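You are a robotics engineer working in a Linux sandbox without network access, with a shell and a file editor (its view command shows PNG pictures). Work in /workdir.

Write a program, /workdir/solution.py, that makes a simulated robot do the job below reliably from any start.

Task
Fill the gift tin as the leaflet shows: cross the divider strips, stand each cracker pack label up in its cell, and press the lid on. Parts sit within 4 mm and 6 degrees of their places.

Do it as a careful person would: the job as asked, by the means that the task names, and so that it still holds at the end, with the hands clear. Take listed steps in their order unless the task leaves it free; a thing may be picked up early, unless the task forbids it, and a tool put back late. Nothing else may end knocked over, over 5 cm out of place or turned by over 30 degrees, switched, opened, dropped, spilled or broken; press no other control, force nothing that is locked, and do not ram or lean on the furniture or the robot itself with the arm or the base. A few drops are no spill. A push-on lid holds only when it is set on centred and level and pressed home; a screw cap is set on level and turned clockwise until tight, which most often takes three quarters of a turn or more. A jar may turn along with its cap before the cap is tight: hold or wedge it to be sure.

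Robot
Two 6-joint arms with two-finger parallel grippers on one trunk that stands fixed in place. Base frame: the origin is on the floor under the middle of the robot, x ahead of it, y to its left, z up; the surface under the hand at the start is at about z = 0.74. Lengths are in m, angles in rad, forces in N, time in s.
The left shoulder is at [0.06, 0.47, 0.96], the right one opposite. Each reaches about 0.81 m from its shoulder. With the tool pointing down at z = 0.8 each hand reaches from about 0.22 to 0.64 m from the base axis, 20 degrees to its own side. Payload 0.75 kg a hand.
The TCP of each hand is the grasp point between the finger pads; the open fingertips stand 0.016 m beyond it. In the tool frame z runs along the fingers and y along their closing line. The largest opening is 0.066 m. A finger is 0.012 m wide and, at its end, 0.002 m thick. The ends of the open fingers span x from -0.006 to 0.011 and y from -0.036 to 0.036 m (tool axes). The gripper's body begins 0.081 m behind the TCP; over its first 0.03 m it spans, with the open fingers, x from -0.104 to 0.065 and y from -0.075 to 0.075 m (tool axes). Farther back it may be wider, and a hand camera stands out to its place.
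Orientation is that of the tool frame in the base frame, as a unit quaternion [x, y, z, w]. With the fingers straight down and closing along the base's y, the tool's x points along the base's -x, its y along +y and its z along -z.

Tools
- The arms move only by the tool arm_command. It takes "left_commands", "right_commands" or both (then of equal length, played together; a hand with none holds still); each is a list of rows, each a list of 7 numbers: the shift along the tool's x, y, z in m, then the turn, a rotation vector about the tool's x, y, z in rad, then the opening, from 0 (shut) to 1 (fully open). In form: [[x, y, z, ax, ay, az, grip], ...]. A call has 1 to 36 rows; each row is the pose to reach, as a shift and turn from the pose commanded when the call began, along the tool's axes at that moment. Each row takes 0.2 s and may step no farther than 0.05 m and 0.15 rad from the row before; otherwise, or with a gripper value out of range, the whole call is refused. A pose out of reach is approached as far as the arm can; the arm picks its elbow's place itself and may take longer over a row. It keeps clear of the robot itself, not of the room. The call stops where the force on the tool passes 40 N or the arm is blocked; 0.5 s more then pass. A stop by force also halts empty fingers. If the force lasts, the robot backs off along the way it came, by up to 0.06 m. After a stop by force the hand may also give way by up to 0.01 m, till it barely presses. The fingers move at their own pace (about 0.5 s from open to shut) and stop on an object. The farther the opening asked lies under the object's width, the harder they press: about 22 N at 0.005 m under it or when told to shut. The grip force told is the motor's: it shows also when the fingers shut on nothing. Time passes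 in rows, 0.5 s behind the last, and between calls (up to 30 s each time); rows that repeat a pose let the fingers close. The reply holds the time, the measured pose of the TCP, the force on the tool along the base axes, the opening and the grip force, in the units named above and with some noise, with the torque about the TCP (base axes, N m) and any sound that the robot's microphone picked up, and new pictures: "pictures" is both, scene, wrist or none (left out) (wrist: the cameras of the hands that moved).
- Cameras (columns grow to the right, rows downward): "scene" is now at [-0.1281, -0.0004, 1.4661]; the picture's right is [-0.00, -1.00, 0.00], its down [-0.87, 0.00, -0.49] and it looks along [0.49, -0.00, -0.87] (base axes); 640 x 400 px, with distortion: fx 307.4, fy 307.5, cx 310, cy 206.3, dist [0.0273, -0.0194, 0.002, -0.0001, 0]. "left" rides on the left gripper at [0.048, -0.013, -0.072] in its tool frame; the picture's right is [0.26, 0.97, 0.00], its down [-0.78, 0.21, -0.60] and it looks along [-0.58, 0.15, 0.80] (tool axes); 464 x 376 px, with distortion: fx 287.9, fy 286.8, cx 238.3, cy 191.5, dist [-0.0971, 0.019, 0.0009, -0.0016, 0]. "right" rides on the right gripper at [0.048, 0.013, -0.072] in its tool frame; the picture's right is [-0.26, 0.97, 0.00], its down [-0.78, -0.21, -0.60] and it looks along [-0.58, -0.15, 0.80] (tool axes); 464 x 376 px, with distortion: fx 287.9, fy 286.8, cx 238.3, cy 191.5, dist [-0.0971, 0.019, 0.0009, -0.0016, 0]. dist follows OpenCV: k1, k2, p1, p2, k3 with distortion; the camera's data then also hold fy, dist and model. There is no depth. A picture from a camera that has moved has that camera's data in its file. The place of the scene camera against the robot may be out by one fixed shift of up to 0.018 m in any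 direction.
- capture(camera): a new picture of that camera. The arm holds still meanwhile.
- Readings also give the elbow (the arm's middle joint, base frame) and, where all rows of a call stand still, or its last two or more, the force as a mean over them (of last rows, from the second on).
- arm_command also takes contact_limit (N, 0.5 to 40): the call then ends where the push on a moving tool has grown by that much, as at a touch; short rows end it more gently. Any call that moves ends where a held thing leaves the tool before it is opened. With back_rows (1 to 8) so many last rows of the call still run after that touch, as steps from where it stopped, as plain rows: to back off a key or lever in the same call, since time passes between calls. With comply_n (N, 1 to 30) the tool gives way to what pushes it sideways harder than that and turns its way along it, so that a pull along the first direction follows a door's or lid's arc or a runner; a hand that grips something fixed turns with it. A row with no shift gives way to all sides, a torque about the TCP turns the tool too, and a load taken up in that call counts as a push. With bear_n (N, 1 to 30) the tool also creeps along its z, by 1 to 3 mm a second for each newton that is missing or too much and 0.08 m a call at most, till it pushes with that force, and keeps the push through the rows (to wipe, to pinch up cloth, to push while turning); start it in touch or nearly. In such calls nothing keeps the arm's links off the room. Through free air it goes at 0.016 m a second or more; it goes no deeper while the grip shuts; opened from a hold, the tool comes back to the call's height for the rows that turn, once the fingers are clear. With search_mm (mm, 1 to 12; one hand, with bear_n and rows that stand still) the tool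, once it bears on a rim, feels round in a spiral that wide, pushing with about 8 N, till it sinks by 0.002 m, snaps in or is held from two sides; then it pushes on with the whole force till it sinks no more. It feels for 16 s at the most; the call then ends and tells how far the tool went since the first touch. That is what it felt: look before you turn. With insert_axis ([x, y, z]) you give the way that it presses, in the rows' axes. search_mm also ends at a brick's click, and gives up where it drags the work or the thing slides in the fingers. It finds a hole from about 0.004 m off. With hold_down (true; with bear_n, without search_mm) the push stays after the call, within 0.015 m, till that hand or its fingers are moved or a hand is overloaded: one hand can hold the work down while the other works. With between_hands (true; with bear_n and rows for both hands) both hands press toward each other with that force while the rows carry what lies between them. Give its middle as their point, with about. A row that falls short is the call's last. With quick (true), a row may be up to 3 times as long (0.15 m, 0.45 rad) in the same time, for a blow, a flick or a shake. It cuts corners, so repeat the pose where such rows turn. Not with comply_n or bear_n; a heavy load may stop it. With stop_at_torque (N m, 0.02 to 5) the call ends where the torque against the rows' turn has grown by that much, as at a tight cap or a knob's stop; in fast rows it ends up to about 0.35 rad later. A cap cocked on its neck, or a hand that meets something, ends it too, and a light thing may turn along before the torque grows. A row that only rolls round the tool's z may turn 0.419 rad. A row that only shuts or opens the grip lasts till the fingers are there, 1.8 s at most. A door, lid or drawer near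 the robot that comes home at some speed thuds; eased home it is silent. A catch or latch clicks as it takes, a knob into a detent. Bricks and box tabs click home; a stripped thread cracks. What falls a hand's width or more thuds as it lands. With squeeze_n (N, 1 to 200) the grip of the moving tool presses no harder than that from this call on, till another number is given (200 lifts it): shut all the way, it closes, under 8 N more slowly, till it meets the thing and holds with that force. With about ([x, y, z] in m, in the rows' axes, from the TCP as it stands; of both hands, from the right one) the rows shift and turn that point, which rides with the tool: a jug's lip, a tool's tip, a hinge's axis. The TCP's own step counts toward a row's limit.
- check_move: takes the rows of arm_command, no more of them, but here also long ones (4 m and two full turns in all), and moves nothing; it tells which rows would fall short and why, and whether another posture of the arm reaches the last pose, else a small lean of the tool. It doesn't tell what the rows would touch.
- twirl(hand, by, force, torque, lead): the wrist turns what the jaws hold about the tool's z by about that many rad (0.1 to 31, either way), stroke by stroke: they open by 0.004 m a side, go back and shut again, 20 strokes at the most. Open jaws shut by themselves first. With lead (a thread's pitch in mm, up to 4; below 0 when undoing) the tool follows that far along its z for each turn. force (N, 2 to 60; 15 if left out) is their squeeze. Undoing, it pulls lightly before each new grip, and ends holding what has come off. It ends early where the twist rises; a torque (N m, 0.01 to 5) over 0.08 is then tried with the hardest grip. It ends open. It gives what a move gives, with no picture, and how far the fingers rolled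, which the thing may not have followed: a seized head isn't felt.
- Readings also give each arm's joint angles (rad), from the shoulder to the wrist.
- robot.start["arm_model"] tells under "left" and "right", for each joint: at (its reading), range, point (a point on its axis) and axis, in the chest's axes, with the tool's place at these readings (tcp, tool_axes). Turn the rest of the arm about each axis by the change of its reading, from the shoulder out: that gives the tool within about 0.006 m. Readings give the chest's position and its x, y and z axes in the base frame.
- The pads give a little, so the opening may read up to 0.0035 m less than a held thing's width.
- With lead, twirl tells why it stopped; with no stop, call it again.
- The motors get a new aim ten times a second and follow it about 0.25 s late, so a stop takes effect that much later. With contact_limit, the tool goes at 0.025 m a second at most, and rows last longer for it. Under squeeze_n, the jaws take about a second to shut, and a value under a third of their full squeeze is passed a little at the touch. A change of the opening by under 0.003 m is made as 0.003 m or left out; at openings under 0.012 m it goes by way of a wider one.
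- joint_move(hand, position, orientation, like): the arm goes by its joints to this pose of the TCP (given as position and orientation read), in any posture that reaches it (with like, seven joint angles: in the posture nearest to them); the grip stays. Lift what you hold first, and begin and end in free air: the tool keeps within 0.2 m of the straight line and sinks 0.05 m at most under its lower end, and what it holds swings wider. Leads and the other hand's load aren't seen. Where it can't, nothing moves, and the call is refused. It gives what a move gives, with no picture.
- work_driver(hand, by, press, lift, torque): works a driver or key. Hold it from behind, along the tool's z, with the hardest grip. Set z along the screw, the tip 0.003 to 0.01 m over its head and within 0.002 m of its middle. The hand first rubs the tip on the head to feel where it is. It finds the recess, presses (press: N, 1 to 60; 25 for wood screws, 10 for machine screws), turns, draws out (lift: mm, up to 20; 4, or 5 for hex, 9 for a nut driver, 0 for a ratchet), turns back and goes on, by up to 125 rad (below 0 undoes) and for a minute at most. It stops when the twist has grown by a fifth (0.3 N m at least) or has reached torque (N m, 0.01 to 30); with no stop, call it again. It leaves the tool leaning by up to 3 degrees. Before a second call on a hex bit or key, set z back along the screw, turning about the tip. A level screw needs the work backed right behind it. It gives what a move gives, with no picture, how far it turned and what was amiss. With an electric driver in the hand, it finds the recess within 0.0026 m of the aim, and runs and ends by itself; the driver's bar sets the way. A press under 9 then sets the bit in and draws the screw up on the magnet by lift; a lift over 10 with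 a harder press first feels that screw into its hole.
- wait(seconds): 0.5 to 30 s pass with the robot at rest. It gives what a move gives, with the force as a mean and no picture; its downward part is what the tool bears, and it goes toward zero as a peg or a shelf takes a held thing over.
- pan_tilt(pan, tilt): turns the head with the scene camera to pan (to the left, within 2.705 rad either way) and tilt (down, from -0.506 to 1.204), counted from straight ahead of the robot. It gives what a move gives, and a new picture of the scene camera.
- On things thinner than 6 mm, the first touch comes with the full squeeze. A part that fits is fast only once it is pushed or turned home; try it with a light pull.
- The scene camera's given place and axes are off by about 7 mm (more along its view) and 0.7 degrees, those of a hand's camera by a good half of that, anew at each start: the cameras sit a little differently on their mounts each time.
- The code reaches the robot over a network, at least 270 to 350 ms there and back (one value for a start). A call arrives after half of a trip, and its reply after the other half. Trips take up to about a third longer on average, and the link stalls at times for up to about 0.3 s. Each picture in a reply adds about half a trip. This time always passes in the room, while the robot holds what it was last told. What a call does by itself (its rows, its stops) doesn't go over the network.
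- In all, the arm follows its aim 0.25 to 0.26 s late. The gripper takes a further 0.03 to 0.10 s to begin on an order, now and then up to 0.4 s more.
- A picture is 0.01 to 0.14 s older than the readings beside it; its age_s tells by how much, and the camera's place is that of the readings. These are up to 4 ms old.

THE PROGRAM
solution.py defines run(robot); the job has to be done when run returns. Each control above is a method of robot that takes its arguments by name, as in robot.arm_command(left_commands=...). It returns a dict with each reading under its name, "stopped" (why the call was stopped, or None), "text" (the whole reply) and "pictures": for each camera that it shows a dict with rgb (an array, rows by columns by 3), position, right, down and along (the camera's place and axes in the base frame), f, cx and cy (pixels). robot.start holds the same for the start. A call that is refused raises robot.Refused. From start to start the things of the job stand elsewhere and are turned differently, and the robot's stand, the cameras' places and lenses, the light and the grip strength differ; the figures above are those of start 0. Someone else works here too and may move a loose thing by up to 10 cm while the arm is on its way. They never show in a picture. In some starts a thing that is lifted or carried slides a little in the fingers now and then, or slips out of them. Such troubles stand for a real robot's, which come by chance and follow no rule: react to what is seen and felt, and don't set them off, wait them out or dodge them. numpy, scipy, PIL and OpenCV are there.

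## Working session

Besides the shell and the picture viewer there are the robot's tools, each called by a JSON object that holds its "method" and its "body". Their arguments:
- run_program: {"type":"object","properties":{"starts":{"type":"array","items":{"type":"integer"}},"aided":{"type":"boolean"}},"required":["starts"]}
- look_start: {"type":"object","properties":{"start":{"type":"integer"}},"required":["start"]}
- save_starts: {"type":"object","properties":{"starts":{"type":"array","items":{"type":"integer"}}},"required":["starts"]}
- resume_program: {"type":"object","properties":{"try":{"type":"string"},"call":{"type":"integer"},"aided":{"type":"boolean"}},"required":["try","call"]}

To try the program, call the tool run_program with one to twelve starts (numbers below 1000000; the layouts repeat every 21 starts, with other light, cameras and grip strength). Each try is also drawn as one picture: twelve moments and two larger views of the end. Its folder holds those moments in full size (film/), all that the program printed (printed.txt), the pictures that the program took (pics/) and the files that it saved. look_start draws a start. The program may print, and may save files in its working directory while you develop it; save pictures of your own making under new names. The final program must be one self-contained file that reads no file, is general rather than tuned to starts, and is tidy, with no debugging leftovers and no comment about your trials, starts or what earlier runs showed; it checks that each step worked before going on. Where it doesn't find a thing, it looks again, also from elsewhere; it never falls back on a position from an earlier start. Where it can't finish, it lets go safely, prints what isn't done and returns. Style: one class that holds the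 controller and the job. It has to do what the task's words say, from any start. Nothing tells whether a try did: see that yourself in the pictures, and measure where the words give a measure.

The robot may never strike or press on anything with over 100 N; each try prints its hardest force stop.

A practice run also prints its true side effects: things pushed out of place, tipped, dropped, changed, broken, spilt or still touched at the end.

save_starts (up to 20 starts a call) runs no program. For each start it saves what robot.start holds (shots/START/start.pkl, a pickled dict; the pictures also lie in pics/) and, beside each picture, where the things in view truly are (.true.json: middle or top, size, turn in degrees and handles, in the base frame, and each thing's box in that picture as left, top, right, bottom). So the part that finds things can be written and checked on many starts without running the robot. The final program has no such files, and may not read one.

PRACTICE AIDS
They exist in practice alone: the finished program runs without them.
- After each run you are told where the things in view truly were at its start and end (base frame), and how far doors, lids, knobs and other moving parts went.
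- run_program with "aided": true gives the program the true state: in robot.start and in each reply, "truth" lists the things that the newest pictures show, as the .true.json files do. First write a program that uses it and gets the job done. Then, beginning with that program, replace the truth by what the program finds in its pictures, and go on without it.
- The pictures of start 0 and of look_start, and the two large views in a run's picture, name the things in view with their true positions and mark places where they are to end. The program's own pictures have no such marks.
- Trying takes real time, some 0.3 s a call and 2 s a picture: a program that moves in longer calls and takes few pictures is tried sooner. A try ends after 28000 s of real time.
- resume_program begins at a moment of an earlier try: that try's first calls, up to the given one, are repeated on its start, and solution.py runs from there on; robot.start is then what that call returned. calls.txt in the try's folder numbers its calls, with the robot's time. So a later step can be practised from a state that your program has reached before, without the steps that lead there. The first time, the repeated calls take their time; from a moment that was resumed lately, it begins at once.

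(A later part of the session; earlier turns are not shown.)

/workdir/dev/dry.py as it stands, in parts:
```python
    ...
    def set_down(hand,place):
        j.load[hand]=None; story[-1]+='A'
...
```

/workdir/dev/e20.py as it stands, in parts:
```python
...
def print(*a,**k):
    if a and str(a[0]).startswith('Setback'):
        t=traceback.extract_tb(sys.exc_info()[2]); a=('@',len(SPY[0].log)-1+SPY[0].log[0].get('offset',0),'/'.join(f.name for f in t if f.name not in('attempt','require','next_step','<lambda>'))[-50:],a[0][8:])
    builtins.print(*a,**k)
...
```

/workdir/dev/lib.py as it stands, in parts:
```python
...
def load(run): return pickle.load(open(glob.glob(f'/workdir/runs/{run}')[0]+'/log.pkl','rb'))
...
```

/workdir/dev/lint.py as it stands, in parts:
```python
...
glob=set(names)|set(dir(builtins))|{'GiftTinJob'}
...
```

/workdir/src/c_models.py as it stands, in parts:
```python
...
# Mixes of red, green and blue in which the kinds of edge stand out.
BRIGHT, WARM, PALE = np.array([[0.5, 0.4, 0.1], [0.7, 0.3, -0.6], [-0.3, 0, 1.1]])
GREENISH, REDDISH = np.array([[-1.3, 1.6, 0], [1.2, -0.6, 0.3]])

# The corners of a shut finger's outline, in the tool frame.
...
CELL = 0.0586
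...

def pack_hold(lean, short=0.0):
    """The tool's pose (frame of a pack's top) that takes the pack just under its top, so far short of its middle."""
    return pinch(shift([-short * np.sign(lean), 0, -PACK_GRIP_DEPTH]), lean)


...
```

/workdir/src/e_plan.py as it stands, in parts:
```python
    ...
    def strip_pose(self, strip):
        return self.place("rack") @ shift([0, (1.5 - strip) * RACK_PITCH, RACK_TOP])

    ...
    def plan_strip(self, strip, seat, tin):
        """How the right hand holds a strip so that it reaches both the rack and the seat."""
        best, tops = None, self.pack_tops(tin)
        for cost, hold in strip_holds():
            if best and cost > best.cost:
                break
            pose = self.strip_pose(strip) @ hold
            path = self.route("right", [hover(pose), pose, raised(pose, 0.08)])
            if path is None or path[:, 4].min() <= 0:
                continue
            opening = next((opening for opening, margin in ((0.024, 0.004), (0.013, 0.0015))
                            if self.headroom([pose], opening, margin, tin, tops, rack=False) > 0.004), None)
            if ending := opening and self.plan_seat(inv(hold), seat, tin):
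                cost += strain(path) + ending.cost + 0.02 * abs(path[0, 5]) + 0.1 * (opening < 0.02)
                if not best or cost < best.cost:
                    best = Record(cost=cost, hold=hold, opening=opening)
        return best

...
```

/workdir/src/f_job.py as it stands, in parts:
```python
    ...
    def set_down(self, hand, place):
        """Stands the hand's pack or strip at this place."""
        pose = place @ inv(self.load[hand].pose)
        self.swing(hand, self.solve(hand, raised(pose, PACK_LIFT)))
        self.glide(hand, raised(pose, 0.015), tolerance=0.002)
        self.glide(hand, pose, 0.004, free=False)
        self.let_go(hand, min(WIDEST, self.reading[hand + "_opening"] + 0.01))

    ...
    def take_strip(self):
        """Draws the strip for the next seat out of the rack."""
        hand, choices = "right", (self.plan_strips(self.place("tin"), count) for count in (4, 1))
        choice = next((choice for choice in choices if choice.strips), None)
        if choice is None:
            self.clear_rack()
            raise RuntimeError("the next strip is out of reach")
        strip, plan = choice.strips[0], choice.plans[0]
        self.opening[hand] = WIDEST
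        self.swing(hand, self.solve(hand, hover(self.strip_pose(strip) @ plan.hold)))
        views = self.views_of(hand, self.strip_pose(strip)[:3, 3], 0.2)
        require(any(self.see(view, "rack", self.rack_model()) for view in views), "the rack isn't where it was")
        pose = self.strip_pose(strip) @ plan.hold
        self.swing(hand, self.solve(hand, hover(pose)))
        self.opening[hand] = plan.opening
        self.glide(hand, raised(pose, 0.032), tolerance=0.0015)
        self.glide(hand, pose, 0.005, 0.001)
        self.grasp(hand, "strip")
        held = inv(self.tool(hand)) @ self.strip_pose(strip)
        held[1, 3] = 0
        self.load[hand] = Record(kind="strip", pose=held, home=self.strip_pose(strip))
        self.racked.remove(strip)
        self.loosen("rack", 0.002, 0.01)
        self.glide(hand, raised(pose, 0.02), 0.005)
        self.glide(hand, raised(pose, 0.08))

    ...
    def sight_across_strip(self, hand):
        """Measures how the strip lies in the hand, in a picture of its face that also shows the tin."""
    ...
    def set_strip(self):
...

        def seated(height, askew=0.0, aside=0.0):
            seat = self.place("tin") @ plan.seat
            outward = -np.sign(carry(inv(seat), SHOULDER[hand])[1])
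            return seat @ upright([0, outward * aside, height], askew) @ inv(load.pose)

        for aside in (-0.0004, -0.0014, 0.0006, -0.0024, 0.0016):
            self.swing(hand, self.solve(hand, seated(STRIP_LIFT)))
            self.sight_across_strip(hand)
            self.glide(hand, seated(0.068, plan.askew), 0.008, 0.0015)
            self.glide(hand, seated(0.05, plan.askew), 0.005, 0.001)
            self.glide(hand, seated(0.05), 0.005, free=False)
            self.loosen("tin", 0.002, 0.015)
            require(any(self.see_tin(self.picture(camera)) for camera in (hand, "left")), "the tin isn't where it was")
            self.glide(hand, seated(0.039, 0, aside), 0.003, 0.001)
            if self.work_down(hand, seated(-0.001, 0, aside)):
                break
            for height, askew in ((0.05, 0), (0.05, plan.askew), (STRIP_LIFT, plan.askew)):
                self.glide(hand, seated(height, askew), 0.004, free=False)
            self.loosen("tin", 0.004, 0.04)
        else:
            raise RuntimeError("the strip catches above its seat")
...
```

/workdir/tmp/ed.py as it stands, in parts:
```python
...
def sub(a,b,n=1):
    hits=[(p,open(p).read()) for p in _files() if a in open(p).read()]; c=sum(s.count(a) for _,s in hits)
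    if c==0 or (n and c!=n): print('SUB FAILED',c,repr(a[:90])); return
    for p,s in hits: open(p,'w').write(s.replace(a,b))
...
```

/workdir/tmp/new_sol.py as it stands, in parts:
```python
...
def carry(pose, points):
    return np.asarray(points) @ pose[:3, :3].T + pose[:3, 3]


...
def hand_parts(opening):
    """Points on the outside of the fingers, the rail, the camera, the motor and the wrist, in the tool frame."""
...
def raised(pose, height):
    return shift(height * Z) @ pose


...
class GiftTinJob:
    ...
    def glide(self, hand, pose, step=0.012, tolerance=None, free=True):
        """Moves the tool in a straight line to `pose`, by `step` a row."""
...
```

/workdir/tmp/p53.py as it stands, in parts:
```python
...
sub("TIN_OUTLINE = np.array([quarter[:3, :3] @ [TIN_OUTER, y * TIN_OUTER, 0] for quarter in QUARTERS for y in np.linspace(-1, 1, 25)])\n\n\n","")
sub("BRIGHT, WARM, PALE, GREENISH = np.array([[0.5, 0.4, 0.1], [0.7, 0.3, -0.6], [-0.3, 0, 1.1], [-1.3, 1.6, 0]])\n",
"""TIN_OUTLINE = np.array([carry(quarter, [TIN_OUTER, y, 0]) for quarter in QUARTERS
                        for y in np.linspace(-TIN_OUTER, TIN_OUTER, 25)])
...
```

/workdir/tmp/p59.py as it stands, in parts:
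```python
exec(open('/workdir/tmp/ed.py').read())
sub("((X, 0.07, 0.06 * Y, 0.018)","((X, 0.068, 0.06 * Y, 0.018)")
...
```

```bash
cd /workdir; cat tmp/ed.py; cat > tmp/p60.py <<'E'
exec(open('/workdir/tmp/ed.py').read())
sub('''BRIGHT, WARM, PALE = np.array([[0.5, 0.4, 0.1], [0.7, 0.3, -0.6], [-0.3, 0, 1.1]])
GREENISH, REDDISH = np.array([[-1.3, 1.6, 0], [1.2, -0.6, 0.3]])
''','''BRIGHT, WARM, PALE, GREENISH = np.array([[0.5, 0.4, 0.1], [0.7, 0.3, -0.6], [-0.3, 0, 1.1], [-1.3, 1.6, 0]])
''')
sub('''def pack_hold(lean, short=0.0):''','''def slot_room(held):
    """How far the fingers that hold a strip at `held` stay from the strips that will cross it."""
    fingers = carry(inv(held), hand_parts(0)[0])
    along = fingers[fingers[:, 2] < 0.002, 0]
    return min(max(along.min() - slot, slot - along.max()) for slot in (-CELL / 2, CELL / 2))


def pack_hold(lean, short=0.0):''')
sub('''            if best and cost > best.cost:
                break
            pose = self.strip_pose(strip) @ hold
''','''            if best and cost > best.cost:
                break
            if seat >= 2 and slot_room(inv(hold)) < 0.005:
                continue
            pose = self.strip_pose(strip) @ hold
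''')
sub('''Record(kind="strip", pose=held, home=self.strip_pose(strip))''','''Record(kind="strip", pose=held, home=self.strip_pose(strip), number=strip)''')
sub('''            self.sight_across_strip(hand)
''','''            self.sight_across_strip(hand)
            if self.seated >= 2 and slot_room(load.pose) < 0.0005:
                self.set_down(hand, load.home)
                self.racked.append(load.number)
                raise RuntimeError("the strip was held too near a slot")
''')
sub('''        self.glide(hand, raised(pose, 0.015), tolerance=0.002)
        self.glide(hand, pose, 0.004, free=False)
''','''        self.glide(hand, raised(pose, 0.015), tolerance=0.002 if self.load[hand].kind == "pack" else 0.0006)
        self.glide(hand, pose, 0.004, free=False)
''')
E
python3 tmp/p60.py; python3 dev/lint.py 120 v; cat dev/e20.py dev/e22.py rs.sh mk.sh dev/dry.py; cat > tmp/q.py <<'E'
exec(open('/workdir/dev/lib.py').read())
for r in sorted(glob.glob('/workdir/runs/04[17]_start1??')):
    L=pickle.load(open(r+'/log.pkl','rb')); last={}
    for e in L:
        j=pickle.loads(e['job']); l=j['load']['right']
        if l and l.kind=='strip' and j['seated']>=2: last.setdefault(j['seated'],[]).append(slot_room(l.pose)*1000)
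    print(r[-8:],{k:(round(v[0],1),round(v[-1],1)) for k,v in last.items()})
E
python3 tmp/q.py
```

```text
import glob,re
def _files(): return sorted(glob.glob('/workdir/src/*.py'))
def sub(a,b,n=1):
    hits=[(p,open(p).read()) for p in _files() if a in open(p).read()]; c=sum(s.count(a) for _,s in hits)
    if c==0 or (n and c!=n): print('SUB FAILED',c,repr(a[:90])); return
    for p,s in hits: open(p,'w').write(s.replace(a,b))
def method(name,new):
    hits=[(p,s) for p in _files() for s in [open(p).read()] if re.search(r'^ {0,4}def '+name+r'\(',s,re.M)]
    if len(hits)!=1: print('METHOD FAILED',name,len(hits)); return
    p,s=hits[0]; i=re.search(r'^ {0,4}def '+name+r'\(',s,re.M).start(); ind=len(s[i:])-len(s[i:].lstrip(' ')); lines=s[i:].split('\n'); k=1
    while k<len(lines) and (not lines[k].strip() or len(lines[k])-len(lines[k].lstrip(' '))>ind): k+=1
    while not lines[k-1].strip(): k-=1
    rest='\n'.join(lines[k:])
    open(p,'w').write(s[:i]+(new.strip('\n')+'\n'+rest if new.strip() else rest.lstrip('\n')))
unused ['__getattr__', 'time']
unused local rack_edges {'eye'}
unused local pack_edges {'eye'}
shadows stray_holds {'aside'}
shadows restore {'call', 'run'}
unused local experiment {'j'}
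unused local calibrate_mount {'eye'}
shadows set_strip {'aside'}
unused local where {'s'}
shadows seated {'aside'}
undefined top k
undefined top quarter
undefined top y
undefined top depth
undefined run Spy
undefined experiment RUN
undefined experiment CALL
attrs unknown [] once []
2276 lines; 12 long
        s.r=r; s.start=r.start; s.Refused=r.Refused; s.log=[dict(tag='start',o=r.start)]; s.job=None; s.truth={}; s.np=0; s.note(r.start); s.notes=[]
            if isinstance(f.f_locals.get('self'),GiftTinJob) and f.f_code.co_name not in('attempt','<lambda>','call','send','follow','picture','views_of','<genexpr>','go_look','run','work','settle','wrapped'): names.append(f.f_code.co_name)
            e=dict(tag=tag,call=n,o={**s.log[-1]['o'],'pictures':None,**o},k={a:(v if not a.endswith('commands') else v[-1]) for a,v in k.items()},aim=dict(j.aim),state=j.state.copy())
            if o.get('stopped') or [x for x in extra if 'snap' not in x]: print('!!',len(s.log)-1+s.log[0].get('offset',0),tag,(o['stopped'] or '')[:110],extra[:2])
        spy.notes.append((len(spy.log)-1,spy.log[-1]['tag'],name,view.camera,what,fit,None if before is None else untwist(inv(before)@self.load[what].pose)))
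    except Exception: print('\n'.join(l[:150] for l in traceback.format_exc().split('\n') if '^^' not in l and 'File' not in l)[-500:])
        pickle.dump(spy.log,open('log.pkl','wb')); pickle.dump(spy.notes,open('notes.pkl','wb')); print('calls',len(spy.log),'pics',spy.np)
    e=next(e for e in L[call::-1] if 'job' in e); job.__dict__.update(pickle.loads(e['job'])); job.aim=dict(L[call]['aim']); job.state=L[call]['state'].copy()
        t=traceback.extract_tb(sys.exc_info()[2]); a=('@',len(SPY[0].log)-1+SPY[0].log[0].get('offset',0),'/'.join(f.name for f in t if f.name not in('attempt','require','next_step','<lambda>'))[-50:],a[0][8:])
        print('fit',len(SPY[0].log)-1+SPY[0].log[0].get('offset',0),'%.2f'%f.score,'tilt %.0f'%np.degrees(np.arccos(f.pose[2,2])),t and ('%.0f mm'%(norm(t['centre']-f.middle)*1000),t['tilt']))
        r=np.random.default_rng(int(abs(self.robot.start['left_position'][0])*1e4)); PLAN.update({int(r.integers(0,9)):r.uniform(0.7,1.0),-1:0})
            if t['tilt']>8 or t['centre'][2]>.775: print('  true',t['centre'][2],t['tilt'],T and np.round((np.array(t['centre'])-T[0]['centre'])[:2]*1000))
import builtins
def print(*a,**k):
    if a and str(a[0]).startswith('Setback'):
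        t=traceback.extract_tb(sys.exc_info()[2]); a=('@',len(SPY[0].log)-1+SPY[0].log[0].get('offset',0),'/'.join(f.name for f in t if f.name not in('attempt','require','next_step','<lambda>'))[-50:],a[0][8:])
    builtins.print(*a,**k)
SPY=[]
def report(spy):
    L=spy.log; k=[i for i,e in enumerate(L) if 'take_lid' in e['tag'] and len(pickle.loads(e['job'])['filled'])==9]
    seen={}
    for e in L[:k[0] if k else None]:
        tr=(e['o'].get('truth') or []) if e['o'].get('pictures') else []
        T=[t for t in tr if 'gift' in t['name']]
        if not T: continue
        T=upright(T[0]['centre'],wrap(np.radians(T[0]['yaw']),np.pi/2))
        for t in tr:
            p=carry(inv(T),t['centre'])
            if 'pack' in t['name'] and np.abs(p[:2]).max()<.09:
                c=np.rint(p[:2]/CELL); seen[tuple(c)]=(norm(p[:2]-c*CELL)*1000,p[2]*1000,t['tilt'])
    if seen: print('packs',len(seen),'worst',np.max(list(seen.values()),0))
def experiment(job,spy):
    SPY.append(spy)
    if 'RUN' in globals(): restore(job,RUN,CALL); job.wake=job.withdraw_both; globals().get('prepare',lambda j:0)(job)
    job.work(); report(spy)

_fit=fit_pack
def fit_pack(sights,flavour,near,tops):
    f=_fit(sights,flavour,near,tops)
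    if len(sights)>1:
        t=min(truth(SPY[0],flavour),key=lambda t:norm(t['centre']-f.middle),default=None)
        print('fit',len(SPY[0].log)-1+SPY[0].log[0].get('offset',0),'%.2f'%f.score,'tilt %.0f'%np.degrees(np.arccos(f.pose[2,2])),t and ('%.0f mm'%(norm(t['centre']-f.middle)*1000),t['tilt']))
    return f
_aside=GiftTinJob.plan_aside
def aside(self,*a):
    p=_aside(self,*a)
    if p and hasattr(p.grip,'opening'): print('grip',p.grip.hand,p.grip.opening,p.grip.lying)
    return p
GiftTinJob.plan_aside=aside

ARM=[None]; PLAN={}
_lower,_call=GiftTinJob.lower_pack,GiftTinJob.call
def lower(self,hand):
    if not PLAN:
        r=np.random.default_rng(int(abs(self.robot.start['left_position'][0])*1e4)); PLAN.update({int(r.integers(0,9)):r.uniform(0.7,1.0),-1:0})
    n=len(self.filled)
    if n in PLAN: ARM[0]=(hand,PLAN.pop(n)); print('-- drop',n,self.load[hand].flavour)
    _lower(self,hand)
def call(self,control,**k):
    if ARM[0] and control=='arm_command':
        hand,f=ARM[0]; ARM[0]=None; rows=k[hand+'_commands']; i=max(0,int(f*(len(rows)-3))-2)
        for r in rows[i:i+5]: r[6]=0.85
    _call(self,control,**k)
    if control=='capture' and k['camera']=='scene':
        T=truth(SPY[0],'gift')
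        for t in truth(SPY[0],'pack'):
            if t['tilt']>8 or t['centre'][2]>.775: print('  true',t['centre'][2],t['tilt'],T and np.round((np.array(t['centre'])-T[0]['centre'])[:2]*1000))
GiftTinJob.lower_pack,GiftTinJob.call=lower,call
#!/bin/bash
# rs.sh RUN CALL [experiment]
cd /workdir; (echo "RUN,CALL='$1',$2"; cat ${3:-dev/e12.py}) > tmp/e.py; ./mk.sh tmp/e.py
#!/bin/bash
# usage: mk.sh dev/eN.py  (experiment)  |  mk.sh (final)
cd /workdir
if [ -n "$1" ]; then cat src/[a-y]*.py dev/spy.py $1 > solution.py; else cat src/*.py > solution.py; fi
python3 -m py_compile solution.py && rm -rf __pycache__
# dry.py STARTS SEEDS: the job's planning alone, with the moves left out
exec(open('/workdir/dev/lib.py').read())
import time
def dry(s,seed):
    j=staged(s); R=np.random.default_rng(seed*100+s); story=[]
    if seed:
        j.state[:30]=R.normal(size=30)*np.sqrt(np.diag(j.spread)[:30]); d=R.normal(size=2)*.004
        for k in ('tin','rack','lid'): j.state[SLOTS[k]]+=np.r_[d+R.normal(size=2)*.0015,0,R.normal()*.01]
        for p in j.packs: p.top[:2]+=d+R.normal(size=2)*.002
        j.slots_up=dict(zip(range(4),R.permutation([True,True,False,False])))
    j.block=j.place('lid')
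    def take_pack(pack,grip):
        j.load[grip.hand]=Record(kind='pack',pose=inv(grip.hold),flavour=pack.flavour); j.packs=[o for o in j.packs if o is not pack]; story.append(f'{grip.hand[0]}{grip.lean:.1f}')
    def set_down(hand,place):
        j.load[hand]=None; story[-1]+='A'
    def check_filling(): pass
    def lay_lid(): pass
    def lower_pack(hand):
        tin=j.place('tin'); load=j.load[hand]
        drops=[(c,j.plan_drop(hand,load.pose,j.cell_top(c,tin),tin,j.pack_tops(tin))) for c in j.open_cells(load.flavour)]
        require(any(d for _,d in drops),'cell out of reach'); c,d=min(((c,d) for c,d in drops if d),key=lambda e:e[1].cost)
        j.filled[c]=load.flavour; j.load[hand]=None; story[-1]+=f'^{d.height*1000:.0f}'
    def drag_tin(drag,way):
        j.loosen('tin',.001,.01,way[-1]@upright([*R.normal(size=2)*.004,0],R.normal()*.03)); j.berth=way[-1]; story.append(f'DRAG{drag.hand[0]}{drag.cost:.1f}({way[-1][0,3]*1000:.0f},{way[-1][1,3]*1000:.0f},{yaw_of(way[-1]):.1f})')
    def set_strip():
        choice=next((c for c in (j.plan_strips(j.place('tin'),n) for n in (4,1)) if c.strips),None); require(choice,'strip out of reach')
        j.racked.remove(choice.strips[0]); j.seated+=1; story.append(f'S{choice.plans[0].cost:.1f}'+'n'*(choice.plans[0].opening<.02)+'h'*int(choice.plans[0].hold[2,3]>-.003))
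    def take_lid():
        p=j.plan_lid(j.place('tin')); require(p,'lid out of reach'); j.closed=True; story.append(f'L{p.cost:.1f}')
    for f in (take_pack,set_down,check_filling,lay_lid,lower_pack,drag_tin,set_strip,take_lid): setattr(j,f.__name__,f)
    j.park=lambda h:None; t=time.time()
    try:
        for n in range(60):
            if j.closed: break
            j.next_step()
    except RuntimeError as e: story.append('FAIL '+str(e))
    if not j.closed or VERBOSE: print(s,seed,'ok' if j.closed else 'NOT',f'{time.time()-t:.0f}s',' '.join(story),flush=True)
VERBOSE=len(sys.argv)>3
for seed in eval(sys.argv[2]):
    for s in eval(sys.argv[1]): dry(s,seed)Traceback (most recent call last):
  File "/workdir/tmp/q.py", line 5, in <module>
    j=pickle.loads(e['job']); l=j['load']['right']
                   ~^^^^^^^
KeyError: 'job'
```

```bash
cd /workdir; sed -i "s/    for e in L:/    for e in [e for e in L if 'job' in e]:/" tmp/q.py; python3 tmp/q.py; (timeout 550 python3 dev/dry.py "range(0,21,2)" "[1]" v > tmp/d1.txt &  timeout 550 python3 dev/dry.py "range(1,21,2)" "[1]" v > tmp/d2.txt; wait); cut -c1-170 tmp/d1.txt tmp/d2.txt
```

```text
start100 {2: (np.float64(1.0), np.float64(1.6)), 3: (np.float64(13.9), np.float64(16.5))}
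start101 {2: (np.float64(15.1), np.float64(16.2)), 3: (np.float64(16.9), np.float64(13.3))}
start102 {2: (np.float64(2.1), np.float64(4.0)), 3: (np.float64(15.3), np.float64(9.7))}
start103 {2: (np.float64(16.6), np.float64(10.8)), 3: (np.float64(16.1), np.float64(13.8))}
start104 {2: (np.float64(16.6), np.float64(11.4)), 3: (np.float64(17.0), np.float64(12.8))}
start105 {2: (np.float64(16.4), np.float64(15.8)), 3: (np.float64(17.5), np.float64(17.8))}
start106 {2: (np.float64(17.0), np.float64(12.0)), 3: (np.float64(15.7), np.float64(14.3))}
start107 {2: (np.float64(15.6), np.float64(13.5)), 3: (np.float64(17.0), np.float64(14.0))}
start108 {2: (np.float64(14.8), np.float64(13.2)), 3: (np.float64(17.0), np.float64(17.5))}
start109 {2: (np.float64(16.8), np.float64(12.8)), 3: (np.float64(16.4), np.float64(13.9))}
start111 {2: (np.float64(16.7), np.float64(13.5)), 3: (np.float64(14.5), np.float64(13.0))}
start112 {2: (np.float64(17.1), np.float64(14.0)), 3: (np.float64(15.6), np.float64(14.3))}
start113 {2: (np.float64(14.6), np.float64(-0.2)), 3: (np.float64(16.1), np.float64(-4.1))}
start114 {2: (np.float64(16.6), np.float64(15.1)), 3: (np.float64(17.4), np.float64(14.6))}
start116 {2: (np.float64(14.6), np.float64(11.2)), 3: (np.float64(18.2), np.float64(15.0))}
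start117 {2: (np.float64(14.7), np.float64(12.9)), 3: (np.float64(16.4), np.float64(14.8))}
start118 {2: (np.float64(16.7), np.float64(12.3)), 3: (np.float64(15.8), np.float64(11.8))}
start119 {2: (np.float64(16.4), np.float64(13.2)), 3: (np.float64(14.9), np.float64(13.3))}
start120 {2: (np.float64(16.9), np.float64(12.5)), 3: (np.float64(16.3), np.float64(13.4))}
start121 {2: (np.float64(9.8), np.float64(8.2)), 3: (np.float64(13.3), np.float64(9.9))}
0 1 ok 8s l0.0A l0.0A DRAGl0.1(295,10,-0.0) S0.2 S0.0 S0.1 S0.0 l-0.4^2 l0.3^2 l0.0^2 l0.0^2 l0.0^2 l0.0^13 l-0.1^14 l0.0^13 l0.1^15 L0.3
2 1 ok 9s l0.0A DRAGr0.2(295,10,0.0) S0.2 S0.1 S0.1 S0.0 l0.0^2 l0.2^2 l0.1^2 l0.0^2 l0.0^2 l-0.6^10 l-0.4^10 l-0.1^14 l0.2^15 L0.6
4 1 ok 8s l0.0A l0.0A l0.0A DRAGr0.0(295,10,-0.0) S0.0 S0.0 S0.0 S0.0 l0.0^2 l0.3^2 l0.0^2 l0.0^2 l0.0^2 l0.0^13 l-0.1^14 l0.0^13 l-0.7A l0.1^15 L0.4
6 1 ok 7s l0.0A DRAGl0.1(295,13,-0.0) S0.0 S0.0 S0.0 S0.0 l0.0^2 l0.0^2 l0.0^2 l0.0^2 l0.0^2 l0.3^14 l0.0^13 l0.0^13 l-0.1^14 L0.5
8 1 ok 8s l0.0A l0.0A DRAGr0.0(295,10,0.0) S0.0 S0.0 S0.1 S0.0 l0.0^2 l-0.6^2 l0.3^2 l0.0^2 l0.0^2 l0.2^15 l0.0^13 l-0.1^14 l0.0^13 L0.3
10 1 ok 36s l0.0A l0.0A l0.0A DRAGr0.0(295,40,-0.0) S0.0 S0.1 S0.4 S0.0 l0.0^2 l0.2^2 l0.0^2 l0.0^2 l0.0^2 l0.1^15 l0.0^13 l-0.1^14 l-1.0A l0.0^13 L0.8
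12 1 ok 8s l0.0A l0.0A DRAGl0.0(295,7,-0.0) S0.0 S0.0 S0.0 S0.0 l0.0^2 r0.3^2 l0.0^2 l0.0^2 l0.0^2 l0.0^13 l0.0^13 l-0.1^14 l0.2^15 L0.4
14 1 ok 8s r0.0A l0.0A DRAGr0.0(295,10,-0.0) S0.0 S0.0 S0.0 S0.0 l0.0^2 l0.3^2 l0.0^2 l0.0^2 l0.0^2 l0.3^14 r0.0^13 l0.0^13 l-0.8A l0.0^13 L0.5
16 1 ok 32s l0.0A l0.0A DRAGl0.0(295,88,0.3) S0.2 S0.5 S0.8 S0.3n l0.0^2 l-0.6^2 l0.0^2 l0.0^2 l0.0^2 l0.2^15 l-0.1^14 l0.0^13 l0.0^13 L0.5
18 1 ok 9s DRAGr0.1(295,10,0.0) S0.0 S0.0 S0.1n S0.2 l0.0^2 l0.3^2 l0.0^2 l0.0^2 l0.0^2 l-0.1^14 l0.0^13 l0.0^13 l-0.9A l0.2^15 L0.3
20 1 ok 8s l0.0A l0.0A l0.0A DRAGr0.0(295,10,-0.0) S0.0 S0.0 S0.0 S0.0 l0.0^2 l0.3^2 l0.0^2 l-1.0A l0.0^2 l-0.7A l0.0^2 l0.0^13 l-0.1^14 r0.0^13 l0.0^13 L0.4
1 1 ok 10s l0.0A DRAGl0.0(295,10,0.0) S0.1 S0.0 S0.2 S0.0 l0.0^2 l0.0^2 l0.0^2 l0.0^2 r-0.8A l0.0^2 l0.2^15 l-0.1^14 l0.0^13 l0.0^13 L0.3
3 1 ok 8s l0.0A l0.0A DRAGr0.0(295,10,-0.0) S0.0 S0.0 S0.0 S0.0 l-0.8A l0.0^2 l-0.6^2 l0.1^2 l0.0^2 l0.0^2 l-0.6^10 r0.3^14 l-0.1^14 l0.1^15 L0.9
5 1 ok 6s DRAGl0.0(295,10,0.0) S0.1 S0.0 S0.0 S0.0 l0.1^2 l-0.6^2 r-0.6^2 l-0.6^2 l0.0^2 l0.1^15 l0.0^13 l-0.1^14 l0.0^13 L0.6
7 1 ok 7s r0.0A l0.0A l0.0A DRAGr0.0(295,10,0.0) S0.0 S0.0 S0.0 S0.0 l0.0^2 l0.3^2 l0.0^2 r0.0^2 l0.0^2 l0.0^13 l0.0^13 l-0.1^14 l0.2^15 L0.5
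9 1 ok 8s l0.0A l0.0A DRAGr0.0(295,10,0.0) S0.0 S0.0 S0.0 S0.1 l0.0^2 l-0.6^2 l0.2^2 r0.0^2 l0.0^2 l-0.6^10 l0.1^15 l-0.1^14 l0.0^13 L0.4
11 1 ok 33s l0.0A r0.0A r0.0A DRAGr0.1(295,10,0.0) S0.4nh S0.1 S0.1 S0.2 l0.0^2 l-0.6^2 l0.3^2 r0.0^2 r0.1^2 l-0.6^10 l0.0^13 l-0.1^14 l0.2^15 L0.4
13 1 ok 8s l0.0A DRAGl0.0(295,10,0.0) S0.0 S0.0 S0.0 S0.0 l0.0^2 l0.0^2 l0.0^2 l0.0^2 l0.0^2 l-0.6^10 l0.0^13 l-0.1^14 l0.1^15 L0.4
15 1 ok 7s l0.0A l0.0A DRAGr0.3(295,10,-0.0) S0.1 S0.0 S0.0 S0.2 l0.0^2 l-0.4^2 l0.0^2 l0.0^2 l0.0^2 l0.0^13 l-0.1^14 l0.0^13 l-0.8A l0.1^15 L0.3
17 1 ok 7s l0.0A DRAGr0.0(295,10,0.0) S0.2 S0.0 S0.0 S0.0 l0.0^2 l-0.6^2 l0.0^2 l0.0^2 r-0.8A l0.0^2 l0.0^13 l-0.1^14 l0.0^13 l0.6A l0.1^15 L0.5
19 1 ok 8s l0.0A DRAGr0.0(295,10,-0.0) S0.0 S0.0 S0.0 S0.0 l0.0^2 l-0.4^2 l0.0^2 l0.0^2 r0.9A l0.0^2 l0.1^15 l-0.1^14 l0.0^13 l0.0^13 L0.3
```

```bash
cd /workdir; cp -r src bak/src_048; ./mk.sh; python3 dev/lint.py 120 v; grep -c "" solution.py; grep -n "truth\|open(\|pickle" solution.py
```

```text
unused ['__init__']
unused local pack_edges {'eye'}
unused local calibrate_mount {'eye'}
undefined top k
undefined top quarter
undefined top y
undefined top side
undefined top outward
undefined top half
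undefined top along
undefined top height
undefined top depth
attrs unknown [] once []
2195 lines; 0 long
2194
```

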